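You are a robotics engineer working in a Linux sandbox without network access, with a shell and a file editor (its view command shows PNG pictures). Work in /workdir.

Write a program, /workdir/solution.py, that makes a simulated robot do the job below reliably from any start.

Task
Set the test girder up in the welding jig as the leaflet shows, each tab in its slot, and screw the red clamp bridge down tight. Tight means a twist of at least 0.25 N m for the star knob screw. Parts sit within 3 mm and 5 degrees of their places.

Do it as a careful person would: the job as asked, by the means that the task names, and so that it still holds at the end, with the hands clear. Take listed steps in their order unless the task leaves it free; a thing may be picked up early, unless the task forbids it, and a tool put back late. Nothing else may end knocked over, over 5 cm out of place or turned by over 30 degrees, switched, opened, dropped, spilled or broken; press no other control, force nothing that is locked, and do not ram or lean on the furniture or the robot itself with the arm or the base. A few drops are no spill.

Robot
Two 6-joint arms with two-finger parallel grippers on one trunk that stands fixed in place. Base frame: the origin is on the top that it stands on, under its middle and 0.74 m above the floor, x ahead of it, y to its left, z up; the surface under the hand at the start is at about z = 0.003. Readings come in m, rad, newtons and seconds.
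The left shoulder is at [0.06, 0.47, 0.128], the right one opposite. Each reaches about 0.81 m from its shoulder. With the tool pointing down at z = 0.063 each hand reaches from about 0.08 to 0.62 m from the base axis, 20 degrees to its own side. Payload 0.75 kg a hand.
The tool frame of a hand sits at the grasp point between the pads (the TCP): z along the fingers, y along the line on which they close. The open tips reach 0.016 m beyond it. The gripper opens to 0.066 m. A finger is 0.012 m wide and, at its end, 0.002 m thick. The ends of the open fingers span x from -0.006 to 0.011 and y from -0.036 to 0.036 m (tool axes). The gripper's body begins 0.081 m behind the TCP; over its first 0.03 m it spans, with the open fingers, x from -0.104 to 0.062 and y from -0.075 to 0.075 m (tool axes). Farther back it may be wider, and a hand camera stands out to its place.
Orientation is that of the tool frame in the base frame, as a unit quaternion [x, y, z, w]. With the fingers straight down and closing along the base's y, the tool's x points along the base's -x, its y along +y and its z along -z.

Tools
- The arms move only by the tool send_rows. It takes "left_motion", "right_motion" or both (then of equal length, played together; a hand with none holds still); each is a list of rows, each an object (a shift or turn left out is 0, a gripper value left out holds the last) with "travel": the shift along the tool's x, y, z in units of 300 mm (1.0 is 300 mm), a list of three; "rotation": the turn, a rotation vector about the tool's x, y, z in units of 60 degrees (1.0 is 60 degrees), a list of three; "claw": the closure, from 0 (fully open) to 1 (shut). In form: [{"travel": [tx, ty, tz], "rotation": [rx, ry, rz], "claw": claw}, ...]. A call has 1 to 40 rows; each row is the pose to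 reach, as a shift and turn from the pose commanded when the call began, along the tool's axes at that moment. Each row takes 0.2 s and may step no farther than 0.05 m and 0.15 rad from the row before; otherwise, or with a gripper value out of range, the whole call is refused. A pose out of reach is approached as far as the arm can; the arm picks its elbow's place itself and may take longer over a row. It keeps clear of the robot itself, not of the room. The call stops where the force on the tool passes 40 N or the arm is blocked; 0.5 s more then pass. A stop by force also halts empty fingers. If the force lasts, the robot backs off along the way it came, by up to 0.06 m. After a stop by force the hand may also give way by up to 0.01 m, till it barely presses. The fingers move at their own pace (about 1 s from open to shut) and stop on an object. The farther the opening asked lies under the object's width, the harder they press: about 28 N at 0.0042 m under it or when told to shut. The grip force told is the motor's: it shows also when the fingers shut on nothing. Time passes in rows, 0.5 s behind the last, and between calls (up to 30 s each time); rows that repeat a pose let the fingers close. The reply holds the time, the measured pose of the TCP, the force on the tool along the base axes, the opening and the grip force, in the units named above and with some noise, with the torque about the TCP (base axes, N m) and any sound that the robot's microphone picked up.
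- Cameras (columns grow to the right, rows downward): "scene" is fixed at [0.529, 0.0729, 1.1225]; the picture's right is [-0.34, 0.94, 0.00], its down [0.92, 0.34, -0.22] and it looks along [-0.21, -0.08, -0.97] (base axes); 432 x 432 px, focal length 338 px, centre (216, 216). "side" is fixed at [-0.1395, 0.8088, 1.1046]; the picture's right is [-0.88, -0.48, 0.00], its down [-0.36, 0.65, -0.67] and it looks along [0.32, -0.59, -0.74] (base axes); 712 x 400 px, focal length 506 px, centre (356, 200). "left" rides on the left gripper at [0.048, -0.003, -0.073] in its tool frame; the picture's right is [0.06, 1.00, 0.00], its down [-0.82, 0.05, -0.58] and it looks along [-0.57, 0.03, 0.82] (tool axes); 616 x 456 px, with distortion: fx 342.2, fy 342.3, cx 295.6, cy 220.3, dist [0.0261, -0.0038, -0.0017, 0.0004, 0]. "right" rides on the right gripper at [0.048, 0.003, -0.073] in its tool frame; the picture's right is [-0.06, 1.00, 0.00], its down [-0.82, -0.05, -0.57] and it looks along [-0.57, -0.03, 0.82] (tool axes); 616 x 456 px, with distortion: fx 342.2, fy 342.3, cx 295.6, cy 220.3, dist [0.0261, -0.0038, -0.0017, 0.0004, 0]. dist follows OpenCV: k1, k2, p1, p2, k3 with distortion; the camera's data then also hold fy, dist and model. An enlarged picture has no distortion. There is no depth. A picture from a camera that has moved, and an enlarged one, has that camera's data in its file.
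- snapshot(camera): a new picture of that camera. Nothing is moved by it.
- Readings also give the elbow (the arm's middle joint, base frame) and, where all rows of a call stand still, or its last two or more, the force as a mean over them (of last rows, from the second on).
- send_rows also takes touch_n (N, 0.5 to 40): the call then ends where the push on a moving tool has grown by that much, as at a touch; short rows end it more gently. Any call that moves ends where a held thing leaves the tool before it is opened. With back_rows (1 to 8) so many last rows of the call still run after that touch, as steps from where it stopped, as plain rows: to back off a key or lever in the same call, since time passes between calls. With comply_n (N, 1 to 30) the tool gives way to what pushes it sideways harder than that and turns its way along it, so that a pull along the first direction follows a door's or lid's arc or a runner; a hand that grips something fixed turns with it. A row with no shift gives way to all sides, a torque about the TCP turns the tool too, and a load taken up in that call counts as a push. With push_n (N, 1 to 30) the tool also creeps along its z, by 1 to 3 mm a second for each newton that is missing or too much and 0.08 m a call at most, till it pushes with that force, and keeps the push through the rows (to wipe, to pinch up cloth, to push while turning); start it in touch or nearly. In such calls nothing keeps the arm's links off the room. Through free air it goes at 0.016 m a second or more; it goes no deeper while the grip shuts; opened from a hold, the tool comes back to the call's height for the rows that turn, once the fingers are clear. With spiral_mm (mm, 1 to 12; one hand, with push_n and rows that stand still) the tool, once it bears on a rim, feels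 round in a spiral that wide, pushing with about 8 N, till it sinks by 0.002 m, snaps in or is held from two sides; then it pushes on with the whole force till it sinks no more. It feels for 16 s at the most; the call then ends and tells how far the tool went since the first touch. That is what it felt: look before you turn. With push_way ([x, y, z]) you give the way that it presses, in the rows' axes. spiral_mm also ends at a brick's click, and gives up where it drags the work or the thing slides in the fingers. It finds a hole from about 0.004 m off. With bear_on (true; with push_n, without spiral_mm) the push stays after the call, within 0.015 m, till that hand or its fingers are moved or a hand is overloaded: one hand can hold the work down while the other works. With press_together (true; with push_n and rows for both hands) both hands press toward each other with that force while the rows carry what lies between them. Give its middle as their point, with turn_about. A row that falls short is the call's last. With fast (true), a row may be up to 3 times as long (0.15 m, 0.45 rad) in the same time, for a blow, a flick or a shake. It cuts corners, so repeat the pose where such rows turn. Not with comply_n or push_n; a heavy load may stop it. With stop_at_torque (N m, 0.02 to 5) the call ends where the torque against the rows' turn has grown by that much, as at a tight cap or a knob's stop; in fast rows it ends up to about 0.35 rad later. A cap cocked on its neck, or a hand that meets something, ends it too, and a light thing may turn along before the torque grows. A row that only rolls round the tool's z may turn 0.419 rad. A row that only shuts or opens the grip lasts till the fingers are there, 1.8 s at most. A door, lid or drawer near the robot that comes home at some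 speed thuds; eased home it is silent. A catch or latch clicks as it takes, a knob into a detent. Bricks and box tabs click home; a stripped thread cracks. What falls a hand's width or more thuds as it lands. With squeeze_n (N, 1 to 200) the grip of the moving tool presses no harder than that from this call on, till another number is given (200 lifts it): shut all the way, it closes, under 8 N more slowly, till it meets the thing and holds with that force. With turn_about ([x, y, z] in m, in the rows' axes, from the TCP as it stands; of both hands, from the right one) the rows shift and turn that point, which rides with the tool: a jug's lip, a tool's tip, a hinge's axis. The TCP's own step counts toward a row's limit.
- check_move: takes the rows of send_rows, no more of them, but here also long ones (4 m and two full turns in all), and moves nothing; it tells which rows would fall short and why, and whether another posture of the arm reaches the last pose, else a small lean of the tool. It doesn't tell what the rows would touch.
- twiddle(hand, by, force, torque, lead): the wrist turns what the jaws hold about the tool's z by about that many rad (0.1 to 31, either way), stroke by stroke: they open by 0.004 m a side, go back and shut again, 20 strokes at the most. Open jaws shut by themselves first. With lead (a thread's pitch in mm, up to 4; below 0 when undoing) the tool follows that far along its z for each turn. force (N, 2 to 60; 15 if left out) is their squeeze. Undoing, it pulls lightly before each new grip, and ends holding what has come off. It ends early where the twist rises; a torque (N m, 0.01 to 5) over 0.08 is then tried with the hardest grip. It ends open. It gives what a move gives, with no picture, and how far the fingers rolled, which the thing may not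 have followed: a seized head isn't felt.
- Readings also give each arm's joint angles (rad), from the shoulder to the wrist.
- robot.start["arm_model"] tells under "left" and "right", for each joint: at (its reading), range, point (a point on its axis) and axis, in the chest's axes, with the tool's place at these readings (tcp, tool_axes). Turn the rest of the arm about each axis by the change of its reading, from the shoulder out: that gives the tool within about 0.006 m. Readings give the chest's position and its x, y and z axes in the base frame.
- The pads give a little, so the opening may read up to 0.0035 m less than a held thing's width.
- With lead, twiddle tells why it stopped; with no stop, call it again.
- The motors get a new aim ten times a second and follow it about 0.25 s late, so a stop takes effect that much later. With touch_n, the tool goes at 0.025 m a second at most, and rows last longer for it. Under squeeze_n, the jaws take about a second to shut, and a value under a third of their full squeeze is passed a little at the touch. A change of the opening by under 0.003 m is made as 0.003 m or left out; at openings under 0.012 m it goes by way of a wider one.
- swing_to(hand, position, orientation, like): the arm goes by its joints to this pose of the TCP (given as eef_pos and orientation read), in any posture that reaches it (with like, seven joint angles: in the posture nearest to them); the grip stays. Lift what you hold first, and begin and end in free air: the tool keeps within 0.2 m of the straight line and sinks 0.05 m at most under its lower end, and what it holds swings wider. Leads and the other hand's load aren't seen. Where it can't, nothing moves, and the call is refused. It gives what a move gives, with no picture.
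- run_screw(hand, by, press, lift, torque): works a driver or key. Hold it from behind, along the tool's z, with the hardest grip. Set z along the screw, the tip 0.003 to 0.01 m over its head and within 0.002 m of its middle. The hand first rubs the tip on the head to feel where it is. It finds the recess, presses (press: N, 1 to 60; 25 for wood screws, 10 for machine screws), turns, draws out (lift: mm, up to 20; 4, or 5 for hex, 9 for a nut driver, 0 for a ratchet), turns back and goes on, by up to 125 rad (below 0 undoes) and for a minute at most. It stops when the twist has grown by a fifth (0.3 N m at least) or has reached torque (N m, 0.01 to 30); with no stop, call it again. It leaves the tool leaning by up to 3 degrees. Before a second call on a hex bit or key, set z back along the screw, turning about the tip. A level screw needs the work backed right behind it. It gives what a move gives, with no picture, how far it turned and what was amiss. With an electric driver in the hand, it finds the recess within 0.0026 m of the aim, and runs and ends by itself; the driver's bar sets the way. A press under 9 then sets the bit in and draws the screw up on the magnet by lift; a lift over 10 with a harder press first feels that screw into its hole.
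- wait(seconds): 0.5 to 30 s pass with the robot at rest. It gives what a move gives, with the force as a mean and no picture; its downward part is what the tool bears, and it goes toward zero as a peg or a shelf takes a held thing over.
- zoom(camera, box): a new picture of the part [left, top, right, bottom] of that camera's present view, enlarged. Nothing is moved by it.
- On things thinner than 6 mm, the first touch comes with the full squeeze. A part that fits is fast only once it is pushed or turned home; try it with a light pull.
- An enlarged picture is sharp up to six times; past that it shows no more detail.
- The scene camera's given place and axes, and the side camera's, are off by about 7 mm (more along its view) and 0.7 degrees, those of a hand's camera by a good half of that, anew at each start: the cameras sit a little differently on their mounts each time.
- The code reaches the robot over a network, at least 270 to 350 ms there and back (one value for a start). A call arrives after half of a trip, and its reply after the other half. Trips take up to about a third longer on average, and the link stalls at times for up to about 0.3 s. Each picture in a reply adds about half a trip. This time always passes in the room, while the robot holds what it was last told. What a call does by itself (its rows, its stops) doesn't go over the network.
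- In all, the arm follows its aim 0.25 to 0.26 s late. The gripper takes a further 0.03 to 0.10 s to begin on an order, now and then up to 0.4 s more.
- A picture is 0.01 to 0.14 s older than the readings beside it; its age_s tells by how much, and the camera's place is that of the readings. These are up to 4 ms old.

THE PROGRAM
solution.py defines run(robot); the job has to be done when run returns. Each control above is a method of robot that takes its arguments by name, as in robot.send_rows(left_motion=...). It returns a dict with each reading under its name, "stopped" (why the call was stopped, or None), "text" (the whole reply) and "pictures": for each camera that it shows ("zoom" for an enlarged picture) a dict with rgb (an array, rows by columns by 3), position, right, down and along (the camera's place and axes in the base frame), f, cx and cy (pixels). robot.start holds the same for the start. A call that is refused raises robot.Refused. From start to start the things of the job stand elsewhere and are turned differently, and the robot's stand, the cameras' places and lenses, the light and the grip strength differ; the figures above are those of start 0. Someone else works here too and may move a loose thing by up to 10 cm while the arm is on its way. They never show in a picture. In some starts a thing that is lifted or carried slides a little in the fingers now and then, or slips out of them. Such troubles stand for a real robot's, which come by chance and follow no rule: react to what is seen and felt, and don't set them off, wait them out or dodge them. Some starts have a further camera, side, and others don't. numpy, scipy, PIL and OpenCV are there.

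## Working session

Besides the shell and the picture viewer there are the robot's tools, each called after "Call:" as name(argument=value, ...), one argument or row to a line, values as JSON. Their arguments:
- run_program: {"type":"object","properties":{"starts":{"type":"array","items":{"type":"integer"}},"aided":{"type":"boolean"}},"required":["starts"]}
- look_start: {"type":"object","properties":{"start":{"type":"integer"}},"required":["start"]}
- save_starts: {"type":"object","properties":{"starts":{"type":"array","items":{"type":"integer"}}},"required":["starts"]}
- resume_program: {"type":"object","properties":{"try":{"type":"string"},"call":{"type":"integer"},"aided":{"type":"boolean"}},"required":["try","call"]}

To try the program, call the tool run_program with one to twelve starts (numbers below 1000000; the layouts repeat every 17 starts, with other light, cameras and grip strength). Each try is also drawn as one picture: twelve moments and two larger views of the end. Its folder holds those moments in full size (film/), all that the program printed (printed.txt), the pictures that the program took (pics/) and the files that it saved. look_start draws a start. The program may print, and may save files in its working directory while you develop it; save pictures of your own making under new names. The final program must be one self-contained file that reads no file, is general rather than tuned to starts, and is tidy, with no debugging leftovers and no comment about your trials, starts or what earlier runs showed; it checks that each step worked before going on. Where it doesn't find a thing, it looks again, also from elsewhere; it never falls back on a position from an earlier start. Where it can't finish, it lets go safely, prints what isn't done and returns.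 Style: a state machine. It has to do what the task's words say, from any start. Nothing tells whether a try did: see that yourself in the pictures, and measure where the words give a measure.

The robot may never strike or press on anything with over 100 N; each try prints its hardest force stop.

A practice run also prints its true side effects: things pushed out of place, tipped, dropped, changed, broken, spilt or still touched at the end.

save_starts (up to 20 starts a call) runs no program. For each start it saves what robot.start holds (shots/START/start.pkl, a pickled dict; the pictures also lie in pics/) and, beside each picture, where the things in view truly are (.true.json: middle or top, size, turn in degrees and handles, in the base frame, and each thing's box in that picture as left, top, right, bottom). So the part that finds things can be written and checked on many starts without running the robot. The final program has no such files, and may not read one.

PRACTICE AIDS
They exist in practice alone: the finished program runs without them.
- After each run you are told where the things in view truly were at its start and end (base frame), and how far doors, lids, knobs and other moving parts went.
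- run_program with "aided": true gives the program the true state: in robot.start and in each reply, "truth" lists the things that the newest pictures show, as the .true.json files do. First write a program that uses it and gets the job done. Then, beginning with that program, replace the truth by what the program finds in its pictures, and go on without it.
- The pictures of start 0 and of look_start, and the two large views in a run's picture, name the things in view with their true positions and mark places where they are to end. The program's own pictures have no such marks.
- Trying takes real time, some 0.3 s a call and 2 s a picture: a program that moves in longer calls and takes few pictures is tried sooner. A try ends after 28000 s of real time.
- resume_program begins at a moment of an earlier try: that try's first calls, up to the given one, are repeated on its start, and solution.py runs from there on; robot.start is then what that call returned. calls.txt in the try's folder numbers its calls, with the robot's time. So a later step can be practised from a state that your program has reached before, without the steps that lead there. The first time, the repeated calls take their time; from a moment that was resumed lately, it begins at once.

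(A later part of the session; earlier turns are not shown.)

View /tmp/s.png

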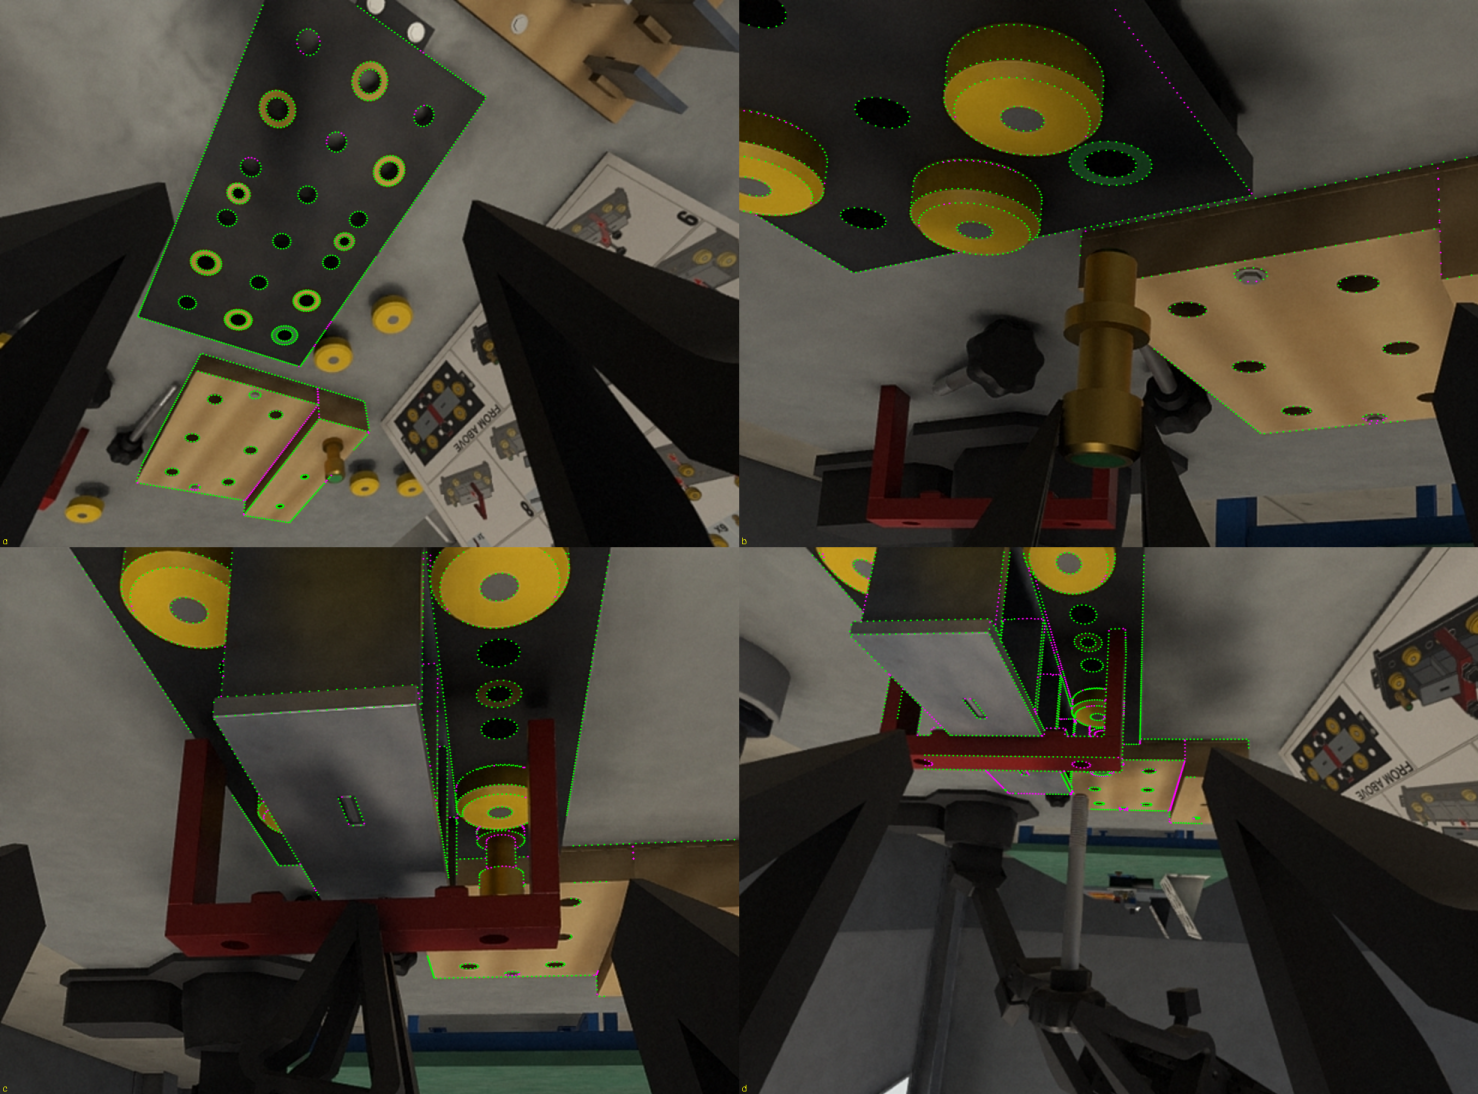

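```bash
cd /workdir; wc -l src/*.py; ls dev runs | head -80; cat src/a_geom.py src/b_shape.py src/c_models.py
```

```text
   166 src/a_geom.py
   204 src/b_shape.py
   269 src/c_models.py
   453 src/d_vision.py
   309 src/e_arm.py
   323 src/f_world.py
   323 src/g_plan.py
   192 src/h_crew.py
   330 src/i_job.py
  2569 total
dev:
D16.pkl
P1.pkl
P2.pkl
V2.pkl
V3.pkl
__pycache__
a.png
b.png
bench.py
bench2.py
blockfit.py
c.png
cal6.pkl
cal6b.pkl
ed.py
fx17.pkl
fx18.pkl
fx19.pkl
fx20.pkl
fx21.pkl
fx22.pkl
fx23.pkl
fx24.pkl
fx25.pkl
fx26.pkl
fx27.pkl
fx28.pkl
fx29.pkl
fx30.pkl
fx31.pkl
fx32.pkl
im17.png
im18.png
im19.png
im20.png
im21.png
im22.png
im23.png
im24.png
im25.png
im26.png
im27.png
im28.png
im29.png
im30.png
im31.png
im32.png
kin3.pkl
lg.sh
m1.png
m2.png
mini.py
mont.py
o1.txt
o2.txt
pairs.py
parts.py
plan_test.py
pm.py
pt17.pkl
pt18.pkl
pt19.pkl
pt20.pkl
pt21.pkl
pt22.pkl
pt23.pkl
pt24.pkl
pt25.pkl
pt26.pkl
pt27.pkl
pt28.pkl
pt29.pkl
pt30.pkl
pt31.pkl
pt32.pkl
rackfit.py
rackfit2.py
refs.py
scene.py
import contextlib
import itertools
import math

import cv2
import numpy as np
from scipy.sparse.csgraph import dijkstra
from scipy.spatial import ConvexHull
from scipy.spatial.transform import Rotation

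MM = 1e-3
DEG = math.pi / 180
X, Y, Z = np.eye(3)
HANDS = ("left", "right")


class Trouble(Exception):
    """A step did not work; the message says what was noticed."""


# ---------------------------------------------------------------- poses

def rot(vector):
    return cv2.Rodrigues(np.array(vector, float))[0]


def rotvec(matrix):
    return Rotation.from_matrix(matrix).as_rotvec()


def pose(place=(0, 0, 0), turn=None):
    out = np.eye(4)
    out[:3, 3] = place
    if turn is not None:
        out[:3, :3] = turn
    return out


def yawed(place, yaw):
    return pose(place, rot(Z * yaw))


def inv(t):
    return pose(-t[:3, :3].T @ t[:3, 3], t[:3, :3].T)


def apply(t, points):
    return np.asarray(points) @ t[:3, :3].T + t[:3, 3]


def shifted(t, shift):
    return pose(t[:3, 3] + shift, t[:3, :3])


def nudged(t, step, pivot=None):
    """The pose turned by step[3:] about the pivot (its origin by default) and shifted by step[:3]."""
    pivot = t[:3, 3] if pivot is None else pivot
    turn = rot(step[3:])
    return pose(pivot + step[:3] + turn @ (t[:3, 3] - pivot), turn @ t[:3, :3])


def gap(a, b):
    """The step that nudges pose a to pose b."""
    return np.r_[b[:3, 3] - a[:3, 3], rotvec(b[:3, :3] @ a[:3, :3].T)]


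def blend(a, b, share):
    return nudged(a, gap(a, b) * share)


def norm(v):
    return float(np.linalg.norm(v))


def unit(v):
    return np.asarray(v, float) / max(norm(v), 1e-12)


def units(v):
    return v / np.maximum(np.linalg.norm(v, axis=-1, keepdims=True), 1e-12)


def angle(a, b):
    return math.atan2(norm(np.cross(a, b)), float(np.dot(a, b)))


def turn_between(a, b):
    axis = np.cross(a, b)
    if norm(axis) < 1e-9 and np.dot(a, b) < 0:
        axis = np.cross(a, X if abs(unit(a)[0]) < 0.9 else Y)
    return rot(unit(axis) * angle(a, b))


def axes_from(y, z):
    z = unit(z)
    x = unit(np.cross(y, z))
    return np.column_stack([x, np.cross(z, x), z])


def wrap(a):
    return (a + math.pi) % (2 * math.pi) - math.pi


# ---------------------------------------------------------------- arm kinematics

class Chain:
    """The six joints of one arm: waist, shoulder, elbow, forearm roll, wrist pitch, wrist roll."""

    def __init__(self, model, chest):
        live = [i for i, axis in enumerate(model["axis"]) if any(axis)]
        points = np.array(model["point"])[live] + chest
        self.live = live
        self.range = np.array(model["range"])[live]
        self.mirror = np.where([1, 0, 0, 1, 0, 1], np.sign(model["axis"][0][2]), 1.0)
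        self.shoulder = points[1]
        upper = points[2] - points[1]
        self.upper = norm(upper)
        self.crook = angle(upper, Z) * np.sign(upper @ np.cross(model["axis"][1], Z)) - model["at"][1]
        self.fore = norm(points[4] - points[2])
        self.hand = norm(np.array(model["tcp"]) + chest - points[4])

    def joints(self, reading):
        return np.array(reading)[self.live] * self.mirror

    def frames(self, q):
        """The tool's pose, and a point and the axis of each joint."""
        waist = rot(Z * q[0])
        elbow = self.shoulder + waist @ rot(Y * (q[1] + self.crook)) @ Z * self.upper
        fore = waist @ rot(Y * (q[1] + q[2]))
        wrist = elbow + fore[:, 2] * self.fore
        rolled = fore @ rot(Z * q[3])
        tool = rolled @ rot(Y * q[4]) @ rot(Z * q[5])
        points = np.array([self.shoulder, self.shoulder, elbow, wrist, wrist, wrist])
        axes = np.array([Z, waist[:, 1], waist[:, 1], fore[:, 2], rolled[:, 1], tool[:, 2]])
        return pose(wrist + tool[:, 2] * self.hand, tool), points, axes

    def forward(self, q):
        return self.frames(q)[0]

    def jacobian(self, q):
        tool, points, axes = self.frames(q)
        return np.vstack([np.cross(axes, tool[:3, 3] - points).T, axes.T])

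    def inverse(self, tool, near=None):
        """The joints for a tool pose, elbow up and wrist as in `near`; None where it is out of reach."""
        arm = tool[:3, 3] - tool[:3, 2] * self.hand - self.shoulder
        out, reach = math.hypot(arm[0], arm[1]), norm(arm)
        bend = (reach ** 2 - self.upper ** 2 - self.fore ** 2) / (2 * self.upper * self.fore)
        if abs(bend) >= 1:
            return None
        bend = math.acos(bend)
        lean = math.atan2(out, arm[2]) - math.atan2(self.fore * math.sin(bend), self.upper + self.fore * math.cos(bend))
        waist = math.atan2(arm[1], arm[0])
        w = (rot(Z * waist) @ rot(Y * (lean + bend))).T @ tool[:3, :3]
        pitch = math.atan2(math.hypot(w[0, 2], w[1, 2]), w[2, 2])
        roll, spin = math.atan2(w[1, 2], w[0, 2]), math.atan2(w[2, 1], -w[2, 0])
        arm_joints = [waist, lean - self.crook, bend + self.crook]
        plain = np.array(arm_joints + [roll, pitch, spin])
        flipped = np.array(arm_joints + [wrap(roll + math.pi), -pitch, wrap(spin + math.pi)])
        if near is None or norm(plain - near) <= norm(flipped - near):
            return plain
        return flipped


def read_pose(reply, hand):
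    return pose(reply[hand + "_eef_pos"], Rotation.from_quat(reply[hand + "_orientation"]).as_matrix())
from a_geom import *  # dev

# ---------------------------------------------------------------- shapes

PLAIN, YELLOW, GREEN, RED, BLACK, WOOD = range(6)


class Shape:
    """Convex solids, which hide and collide, and sampled edges, which are matched to pictures.

    Sizes are given in millimetres and kept in metres.
    """

    def __init__(self, paint=PLAIN, pitch=2.5):
        self.paint, self.pitch = paint, pitch
        self.solids, self.corners, self.samples, self.flanks, self.filling = [], [], [], [], []

    def solid(self, corners, paint=None):
        corners = np.array(corners, float) * MM
        if paint is None:
            self.filling += [corners.mean(0) + (corner - corners.mean(0)) * k for corner in corners for k in (0.4, 0.7)]
        planes = np.unique(ConvexHull(corners).equations.round(7), axis=0)
        self.solids.append(planes)
        self.corners.append(corners)

    def add(self, points, tangent, face_a, face_b, inward, paint, weight):
        paint = self.paint if paint is None else paint
        parts = np.broadcast_arrays(np.array(points) * MM, tangent, face_a, face_b, inward)
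        self.samples.append(np.hstack([*parts, np.tile([paint, weight], (len(points), 1))]))

    def edge(self, a, b, face_a, face_b, inward=None, paint=None, weight=1.0):
        a, b = np.array(a, float), np.array(b, float)
        count = max(1, round(norm(b - a) / self.pitch))
        share = (np.arange(count) + 0.5) / count
        inward = -unit(np.add(face_a, face_b)) if inward is None else inward
        self.add(a + share[:, None] * (b - a), unit(b - a), face_a, face_b, inward, paint, weight)

    def block(self, corners, paint=None, weight=1.0):
        """A convex solid with all its edges."""
        self.solid(corners)
        hull = ConvexHull(corners)
        for i, k in itertools.product(range(len(hull.simplices) if weight else 0), range(3)):
            j = hull.neighbors[i, k]
            a, b = hull.equations[[i, j], :3]
            if i < j and a @ b < 0.999:
                self.edge(*hull.points[np.delete(hull.simplices[i], k)], a, b, None, paint, weight)

    def box(self, xs, ys, zs, paint=None, weight=1.0):
        self.block(list(itertools.product(xs, ys, zs)), paint, weight)

    def fuse(self):
        """Leave out the edges along which two of the solids meet."""
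        samples = np.vstack(self.samples)
        touched = sum((samples[:, :3] @ s[:, :3].T + s[:, 3]).max(1) < 0.05 * MM for s in self.solids)
        self.samples = [samples[touched < 2]]
        return self

    def slot(self, x, y, z, width, length, face=Z):
        ring = np.array([(x + i * width / 2, y + j * length / 2, z) for i, j in ((-1, -1), (1, -1), (1, 1), (-1, 1))])
        for a, b in zip(ring, np.roll(ring, -1, axis=0)):
            self.edge(a, b, face, face, unit(np.cross(Z, b - a)), PLAIN)

    def round(self, radius):
        count = max(12, round(2 * math.pi * radius / self.pitch))
        t = np.arange(count) * 2 * math.pi / count
        return np.column_stack([np.cos(t), np.sin(t), 0 * t])

    def mark(self, centre, radius, paint=PLAIN, inside=True, face=Z, weight=1.0):
        """A circle on a flat face, with the paint inside or outside it."""
        out = self.round(radius)
        self.add(centre + out * radius, np.cross(Z, out), face, face, -out if inside else out, paint, weight)

    def lathe(self, profile, at=(0, 0), paint=None, weight=1.0):
        """A convex turned piece from (radius, z) pairs that run upward."""
        base = np.array([at[0], at[1], 0.0])
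        t = np.arange(12) * math.pi / 6
        self.solid([base + (r * math.cos(a), r * math.sin(a), z) for r, z in profile for a in t], paint)
        if not weight:
            return
        slopes = [(0, -1)] + [unit((b[1] - a[1], a[0] - b[0])) for a, b in zip(profile, profile[1:])] + [(0, 1)]
        for (radius, z), below, above in zip(profile, slopes, slopes[1:]):
            out = self.round(radius)
            a, b = out * below[0] + Z * below[1], out * above[0] + Z * above[1]
            self.add(base + out * radius + Z * z, np.cross(Z, out), a, b, -units(a + b), paint, weight)
        for (r0, z0), (r1, z1) in zip(profile, profile[1:]):
            if r0 == r1:
                self.flanks.append((base * MM, r0 * MM, z0 * MM, z1 * MM, self.paint if paint is None else paint, weight))

    def done(self, grain=5):
        """Finish the shape; `cloud` covers its solids with points about a grain apart."""
        cloud = []
        for corners in self.corners:
            for a, b, c in corners[ConvexHull(corners).simplices]:
                n = int(max(norm(b - a), norm(c - b), norm(a - c)) / (grain * MM)) + 1
                i, j = np.tril_indices(n + 1)
                cloud.append(a + np.outer(i - j, b - a) / n + np.outer(j, c - a) / n)
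        cloud = np.vstack(cloud)
        thinned = cloud[np.unique(np.rint(cloud / (grain * MM)), axis=0, return_index=True)[1]]
        self.cloud = np.vstack([thinned] + self.corners)
        self.samples = np.vstack(self.samples) if self.samples else np.zeros((0, 17))
        self.planes = np.vstack(self.solids)
        self.starts = np.cumsum([0] + [len(s) for s in self.solids[:-1]])
        self.hull = np.vstack(self.corners)
        self.middle = (self.hull.min(0) + self.hull.max(0)) / 2
        self.half = np.ptp(self.hull, axis=0) / 2
        self.radius = np.linalg.norm(self.hull - self.middle, axis=1).max()
        return self

    def outline(self, eye):
        """Edge samples facing an eye given in the shape's frame: point, tangent, inward, paint, weight."""
        s = self.samples
        ray = units(eye - s[:, :3])
        a, b = (ray * s[:, 6:9]).sum(1), (ray * s[:, 9:12]).sum(1)
        marking = (s[:, 6:9] * s[:, 9:12]).sum(1) > 0.999
        crease = (a > 0) & (b > 0) & ~marking
        keep = np.where(marking, a > 0.2, np.where(crease, np.minimum(a, b) > 0.15, np.maximum(a, b) > 0))
        rows = [np.column_stack([s[:, :6], s[:, 12:15], np.where(crease, PLAIN, s[:, 15]),
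                                 s[:, 16] * np.where(crease, 0.05 if self.paint == BLACK else 0.6, 1.0)])[keep]]
        for base, radius, low, high, paint, weight in self.flanks:
            toward = (eye - base) * (1, 1, 0)
            if norm(toward) < radius * 1.2:
                continue
            count = max(2, round((high - low) / MM / self.pitch))
            levels = low + (np.arange(count) + 0.5) / count * (high - low)
            for side in (-1, 1):
                out = rot(Z * side * math.acos(radius / norm(toward))) @ unit(toward)
                rows.append(np.column_stack([base + out * radius + levels[:, None] * Z,
                                             np.tile(np.r_[Z, -out, paint, weight], (count, 1))]))
        return np.vstack(rows)

    def hides(self, eye, points, grown=-0.25 * MM):
        """Which of the points lie behind a solid, seen from the eye (both in the shape's frame)."""
        start = self.planes[:, :3] @ eye + self.planes[:, 3] - grown
        slope = (points - eye) @ self.planes[:, :3].T
        t = -start / np.where(np.abs(slope) < 1e-12, 1e-12, slope)
        enter = np.maximum.reduceat(np.where(slope < 0, t, -np.inf), self.starts, axis=1)
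        leave = np.minimum.reduceat(np.where(slope >= 0, t, np.inf), self.starts, axis=1)
        return (np.maximum(enter, 0) < np.minimum(leave, 1)).any(1)

    def distance(self, points, most):
        """About how far the nearest of the points is from a solid, up to `most`; below zero inside."""
        points = points[(np.abs(points - self.middle) < self.half + most).all(1)]
        if not len(points):
            return most
        beyond = points @ self.planes[:, :3].T + self.planes[:, 3]
        return min(most, float(np.maximum.reduceat(beyond, self.starts, axis=1).min()))


class Body:
    """A shape at a pose in the base frame."""

    def __init__(self, shape, at, name=""):
        self.shape, self.pose, self.name = shape, at, name

    @property
    def place(self):
        return self.pose[:3, 3]

    @property
    def middle(self):
        return apply(self.pose, self.shape.middle)

    def hides(self, eye, points, grown=-0.25 * MM):
        rays = units(points - eye)
        away = self.middle - eye
        near = np.linalg.norm(np.cross(rays, away), axis=1) < self.shape.radius + abs(grown)
        out = np.zeros(len(points), bool)
        if near.any():
            back = inv(self.pose)
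            out[near] = self.shape.hides(apply(back, eye), apply(back, points[near]), grown)
        return out

    @property
    def bottom(self):
        return float((self.shape.hull @ self.pose[2, :3]).min() + self.pose[2, 3])

    @property
    def toes(self):
        """Its lowest corners, in its own frame."""
        return self.shape.hull[apply(self.pose, self.shape.hull)[:, 2] < self.bottom + 0.5 * MM]

    def distance(self, other, most):
        """About how far the two bodies are apart, up to `most`."""
        if norm(self.middle - other.middle) > self.shape.radius + other.shape.radius + most:
            return most
        across = inv(self.pose) @ other.pose
        if (np.abs(apply(across, other.shape.middle) - self.shape.middle)
                > self.shape.half + np.abs(across[:3, :3]) @ other.shape.half + most).any():
            return most
        small, large = sorted((self, other), key=lambda body: body.shape.radius)
        across = inv(large.pose) @ small.pose
        most = large.shape.distance(apply(across, small.shape.cloud), most)
        return small.shape.distance(apply(inv(across), large.shape.cloud), most)


def room(movers, obstacles, most):
    """The least distance of some bodies from the obstacles and from the table, up to `most`."""
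    places = np.array([body.middle for body in obstacles]).reshape(-1, 3)
    sizes = np.array([body.shape.radius for body in obstacles])
    for mover in movers:
        most = min(most, mover.bottom)
        for i in np.flatnonzero(np.linalg.norm(places - mover.middle, axis=1) < sizes + mover.shape.radius + most):
            most = mover.distance(obstacles[i], most)
    return most
from b_shape import *  # dev

# ---------------------------------------------------------------- the fixtures and the robot

JIG_TOP = 30 * MM
DISC_HOLES = [(0, 125), (50, 75), (-50, 75), (50, -75), (-50, -75), (0, -125)]
STUD_HOLE = (50, -125)
INSERTS = [(50, 0), (-50, 0)]
JIG_HOLES = [(x, y) for x in (-50, 0, 50) for y in range(-125, 126, 50)]
BLOCK_HOLES = [(x, y, 26) for x in (-151.7, -76.7) for y in (0, -75, -150)] + [(0, 0, 46)]
SCREW_HOLES = [(0, -75, 46), (0, -150, 46)]


def at(x=0, y=0, z=0, turn=None):
    """A pose from a place in millimetres."""
    return pose(np.array([x, y, z], float) * MM, turn)


def jig_shape():
    s = Shape()
    s.box((-85, 85), (-160, 160), (-30, 0), weight=0)
    s.box((-30, 30), (-178, 178), (-30, -20), weight=0)
    s.slot(0, 0, 0, 170, 320)
    for hole in JIG_HOLES:
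        paint = YELLOW if hole in DISC_HOLES else GREEN if hole == STUD_HOLE else PLAIN
        if paint:
            s.mark((*hole, 0.2), 13.05, paint)
            s.mark((*hole, 0.2), 8.1, paint, False)
        else:
            s.mark((*hole, 0), 7.85, weight=0.5)
    for hole in INSERTS:
        s.mark((*hole, 0.2), 9.05, YELLOW)
        s.mark((*hole, 0.2), 5, YELLOW, False)
    return s.done(8)


def rack_shape():
    s = Shape(PLAIN, 4)
    s.box((-36.5, 265.5), (-135.7, 135.7), (0, 4.5), WOOD, 1.5)
    for side in (-1, 1):
        s.box((-31, 120), sorted((side * 64.5, side * 76)), (4.5, 20), weight=0.3)
        s.box(sorted((159 + side * 3, 159 + side * 8.8)), (-91.6, 91.6), (4.5, 14.2), weight=0.3)
        for y in range(-113, 113, 45):
            wider = 0.5 * (y < -50)
            s.box((212.3, 239.7), sorted((y + side * (3 + wider), y + side * (8.7 + wider))), (4.5, 20), weight=0.3)
        for x in (-23.5, 135.3):
            s.mark((x, side * 123.3, 5.5), 6.2, WOOD, False, weight=2)
    return s.done(8)


def block_shape():
    s = Shape(WOOD, 4)
    s.box((-185.5, -37.8), (-186.7, 36.7), (0, 26))
    s.box((-37.8, 32), (-186.7, 36.7), (0, 46))
    for hole in BLOCK_HOLES[:-1]:
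        s.mark(hole, 8.3, weight=2)
    for hole in SCREW_HOLES:
        s.mark(hole, 5.2, weight=2)
    for y in (24.7, -174.6):
        s.mark((-113.7, y, 26.5), 6.3, WOOD, False)
    return s.done(8)


def leaflet_shape():
    """The tent card with its darkest pictures; the origin is the middle of its front foot."""
    s = Shape(PLAIN, 6)
    up = unit((150, 0, 261))
    face = np.cross(up, Y)
    s.solid([up * h + Y * y for h in (0, 301) for y in (-210, 210)] + [(205, y, 0) for y in (-210, 210)])
    for corners, paint, weight in ((((-210, 0), (-210, 301), (210, 301), (210, 0)), PLAIN, 0.7),
                                   (((-188, 12), (-188, 78), (-65, 78), (-65, 12)), BLACK, 3),
                                   (((124, 202), (108, 227), (176, 249), (196, 224)), BLACK, 2),
                                   (((-12, 12), (-32, 38), (62, 66), (85, 39)), BLACK, 1)):
        ring = [Y * y + up * h for y, h in corners]
        for a, b in zip(ring, ring[1:] + ring[:1]):
            s.edge(a, b, face, face, unit(np.cross(face, b - a)), paint, weight)
    return s.done(25)


def boxes(*spans, grain=15):
    s = Shape()
    for span in spans:
        s.box(*span, weight=0)
    return s.done(grain)


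def columns(*profiles):
    s = Shape()
    for profile in profiles:
        s.lathe(profile, weight=0)
    return s.done(20)


def finger_shape(side):
    """One finger, with the origin on its pad."""
    s = Shape(BLACK, 1.5)
    flip, face = np.array([1, side, 1]), unit((1, 0, -1))
    for a, b, inward in (((-0.96, -0.09, 15.82), (7, -0.05, 15.82), (0, 0, -1)),
                         ((-0.96, -0.09, 15.82), (-17.89, 4.68, -30), (1, 1, 0)),
                         ((8.92, 1.64, 15.82), (15.09, 15.04, -15), (-1, -1, 0))):
        s.edge(a * flip, b * flip, face, face, inward * flip)
    cuts = [((-1, 8.9), (0, 1.7), 15.8), ((-12.4, 15.1), (3.1, 15), -15), ((-24, 22), (5, 36), -81)]
    for pair in zip(cuts, cuts[1:]):
        s.solid([(x, side * y, z) for xs, ys, z in pair for x in xs for y in ys])
    return s.done(4)


JIG, RACK, BLOCK, LEAFLET = jig_shape(), rack_shape(), block_shape(), leaflet_shape()
FINGERS = {side: finger_shape(side) for side in (-1, 1)}
PALM = boxes(((-30, 62), (-75, 75), (-111, -81)), ((-104, -30), (-35, 35), (-140, -81)),
             ((34, 66), (-22, 22), (-100, -74)), ((-45, 45), (-42, 42), (-225, -111)), grain=12)
FOREARM = boxes(((-30, 30), (-35, 35), (100, 300)), ((-42, 42), (-52, 52), (-40, 100)))
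UPPER_ARM = boxes(((-65, 35), (-55, 55), (0, 330)))
ARM_BASE = columns([(108, 0), (108, 22)], [(72, 22), (72, 150)])
POLE = columns([(58, 0), (58, 60)], [(36, 60), (36, 650)])


# ---------------------------------------------------------------- the parts

class Grip:
    """A way to hold a part: the tool's pose in the part's frame, the width between the pads and a cost."""

    def __init__(self, tool, width, cost):
        self.tool, self.width, self.cost = tool, width, cost


class Kind:
    """A sort of part.

    `twins` map it onto itself, `rests` are the ways it can lie on a level top (a tilt, and the turn after which
    it looks the same) and `spot` is a point in its main colour.
    """

    def __init__(self, name, shape, spot, twins, rests):
        self.name, self.shape, self.spot = name, shape, np.array(spot) * MM
        self.twins, self.round, self.grips = twins, len(twins) > 8, []
        self.rests = []
        for tilt, period in rests:
            place = -tilt @ self.spot
            place[2] = -(shape.hull @ tilt[2]).min()
            self.rests.append((pose(place, tilt), period * DEG))

    def hold(self, tips, closing, reaching, width, leans=(0,), cost=0.0, sunk=0.0):
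        """Add grips with the fingertips down to the point `tips`, or `sunk` past it, leaning by so many degrees."""
        for sign in (1,) if self.round else (1, -1):
            for lean in sorted({side * lean for lean in leans for side in (1, -1)}):
                turn = axes_from(np.multiply(closing, sign), reaching) @ rot(Y * lean * DEG)
                place = np.array(tips, float) - turn @ (4, 0, 15.8 - sunk)
                if not sunk:
                    place -= unit(reaching) * 5 * abs(math.sin(lean * DEG))
                self.grips.append(Grip(at(*place, turn), width * MM, cost + (lean / 50) ** 2))
        return self


ROUND = [yawed((0, 0, 0), k * 15 * DEG) for k in range(24)]
TWOFOLD = [np.eye(4), yawed((0, 0, 0), math.pi)]
UPRIGHT = np.eye(3)
LEANS = (0, 10, 20, 30, 40, 50, 60)


def reversible(height):
    """The twins of a plate that is the same upside down."""
    return TWOFOLD + [twin @ at(z=height, turn=rot(Y * math.pi)) for twin in TWOFOLD]


def tipped(axis, degrees):
    return rot(axis * degrees * DEG)


def disc_kind():
    s = Shape(YELLOW, 2)
    s.lathe([(20.6, 0), (21.4, 0.8), (21.4, 10.7), (18.4, 14)])
    s.lathe([(6, -20), (7.5, -18.5), (7.5, 0)], paint=PLAIN)
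    s.mark((0, 0, 14), 5.85, YELLOW, False)
    rests = [(UPRIGHT, 0), (tipped(Y, 54), 360), (tipped(Y, 90), 360), (tipped(Y, 180), 0)]
    kind = Kind("stop disc", s.done(), (0, 0, 7), ROUND, rests)
    kind.hold((0, 0, 2.2), Y, -Z, 42.8, LEANS)
    return kind.hold((0, 0, 6), Y, -Z, 42.8, (75, 90, 110, 130, 150, 180), 1, sunk=4)


def stud_kind():
    s = Shape(YELLOW, 2)
    s.lathe([(6, -20), (7.5, -18.5), (7.5, 0)])
    s.lathe([(13, 0), (13, 6)])
    s.lathe([(7.9, 6), (7.9, 26)])
    s.lathe([(11.9, 26), (11.9, 42), (9.9, 44)])
    s.mark((0, 0, 44), 7.85, GREEN)
    rests = [(UPRIGHT, 0), (tipped(Y, 92), 360), (tipped(Y, 180), 0)]
    kind = Kind("brass stud", s.done(), (0, 0, 34), ROUND, rests)
    return kind.hold((0, 0, 34), Y, -Z, 23.8, LEANS + (75, 90, 110, 130, 150, 180), sunk=5)


def flange_kind(name, slots):
    s = Shape()
    s.box((-28, 28), (-103, 103), (0, 6))
    for x, y, width, length in slots:
        s.slot(x, y, 6, width, length)
        s.slot(x, y, 0, width, length, -Z)
    kind = Kind(name, s.done(), (0, 0, 3), reversible(6), [(UPRIGHT, 180)])
    return kind.hold((0, 0, 0.7), X, -Z, 56, (0,)).hold((0, 0, 0.2), X, -Z, 56, LEANS[1:5])


def plate_shape(width, height, thick, tabs, tab, both_ends=False):
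    """An upright plate across y, with the origin in the middle of the edge that it stands on."""
    s = Shape(PLAIN, 2)
    s.box((-width / 2, width / 2), (-thick / 2, thick / 2), (0, height))
    for x, (root, way) in itertools.product(tabs, [(0, -1)] + [(height, 1)] * both_ends):
        s.block([(x + i * (tab / 2 - chamfer), j * (thick / 2 - chamfer), root + way * out)
                 for out, chamfer in ((0, 0), (4.2, 0), (5.5, 1.3)) for i in (-1, 1) for j in (-1, 1)], weight=0.8)
    return s.fuse().done()


def web_kind():
    shape = plate_shape(185, 60, 5, (-45, 45), 20, True)
    kind = Kind("web", shape, (0, 0, 30), reversible(60), [(UPRIGHT, 180), (tipped(X, 90), 180)])
    kind.hold((0, 0, 42), Y, -Z, 5, LEANS[:5])
    return kind.hold((0, -2, 30), Z, Y, 60, (0,), 2)


def small_plate_kind(name, width, height, thick, tab):
    shape = plate_shape(width, height, thick, (0,), tab)
    kind = Kind(name, shape, (0, 0, height / 2), TWOFOLD, [(UPRIGHT, 180), (tipped(X, 90), 360)])
    for x in (0, -4, 4) if width < 40 else (0,):
        kind.hold((x, 0, height - 16), Y, -Z, thick, LEANS[:5], 0.3 * (width > 40) + 0.1 * bool(x))
    kind.hold((0, 0, height - 16), X, -Z, width, LEANS[:6], 0.5 * (width < 40))
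    return kind.hold((0, thick / 2 - 0.5, height - 22), X, Y, width, (0, 30, 45), 2)


def bridge_kind():
    s = Shape(RED)
    s.box((-74, 74), (-12, 12), (72, 85))
    for side in (-1, 1):
        s.box(sorted((side * 64, side * 74)), (-12, 12), (0, 72))
        s.box(sorted((side * 28.7, side * 41)), (-12, 12), (67, 72), weight=0.5)
        s.mark((side * 50, 0, 85), 5.5, RED, False)
        s.mark((side * 50, 0, 72), 5.5, RED, False, -Z)
    rests = [(UPRIGHT, 180), (tipped(X, 90), 360), (tipped(X, 180), 180)]
    kind = Kind("clamp bridge", s.fuse().done(), (0, 0, 78.5), TWOFOLD, rests)
    kind.hold((0, 0, 74.5), Y, -Z, 24, LEANS)
    kind.hold((0, 0, 78.5), Y, -Z, 24, (75, 180), 2, sunk=4)
    kind.hold((0, 0, 78.5), Z, Y, 13, (0, 20, 40), 2, sunk=8)
    kind.hold((20, 0, 74.5), Y, -Z, 24, LEANS, 2)
    return kind.hold((69, 0, 50), X, -Z, 10, (50, 60, 75, 90, 110, 135), 8, sunk=8)


def screw_kind():
    s = Shape(BLACK, 2)
    s.lathe([(3.8, -96), (4.75, -95), (4.75, 0)], paint=PLAIN, weight=0.8)
    s.lathe([(10, 0), (10, 12)])
    s.lathe([(18, 12), (19.5, 13.5), (19.5, 25.5), (17.5, 28)], weight=1.2)
    rests = [(tipped(Y, 82.4), 360), (tipped(Y, 180), 0)]
    kind = Kind("star knob screw", s.done(), (0, 0, 20), ROUND, rests)
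    kind.hold((0, 0, 20), Y, -Z, 38, (0, 20, 30, 40, 50, 60, 70, 82), sunk=7)
    return kind.hold((0, 0, -20), Y, -Z, 9.5, (70, 82, 95, 110, 130), 2, sunk=4)


WEB_SLOTS = [(0, side * 45, 5.5, 20.7) for side in (-1, 1)]
END_SLOTS = [(0, side * 96, 30.8, 6.6) for side in (-1, 1)]
STIFFENER_SLOTS = [(x, y, 12.6, 5.5) for x in (15.5, -15.5) for y in (-28, 28)]

DISC, STUD, WEB, BRIDGE, SCREW = disc_kind(), stud_kind(), web_kind(), bridge_kind(), screw_kind()
BOTTOM_FLANGE = flange_kind("bottom flange", WEB_SLOTS + END_SLOTS + STIFFENER_SLOTS)
TOP_FLANGE = flange_kind("top flange", WEB_SLOTS)
STIFFENER = small_plate_kind("stiffener", 24, 59, 5, 12)
END_PLATE = small_plate_kind("end plate", 56, 60, 6, 30)

ALONG = tipped(Z, 90)
RACK_PLACES = ([(BOTTOM_FLANGE, at(0, 0, 20)), (TOP_FLANGE, at(89.5, 0, 20)), (WEB, at(159, 0, 10, ALONG))]
               + [(END_PLATE if y < -50 else STIFFENER, at(226, y, 10)) for y in range(-113, 113, 45)])
```

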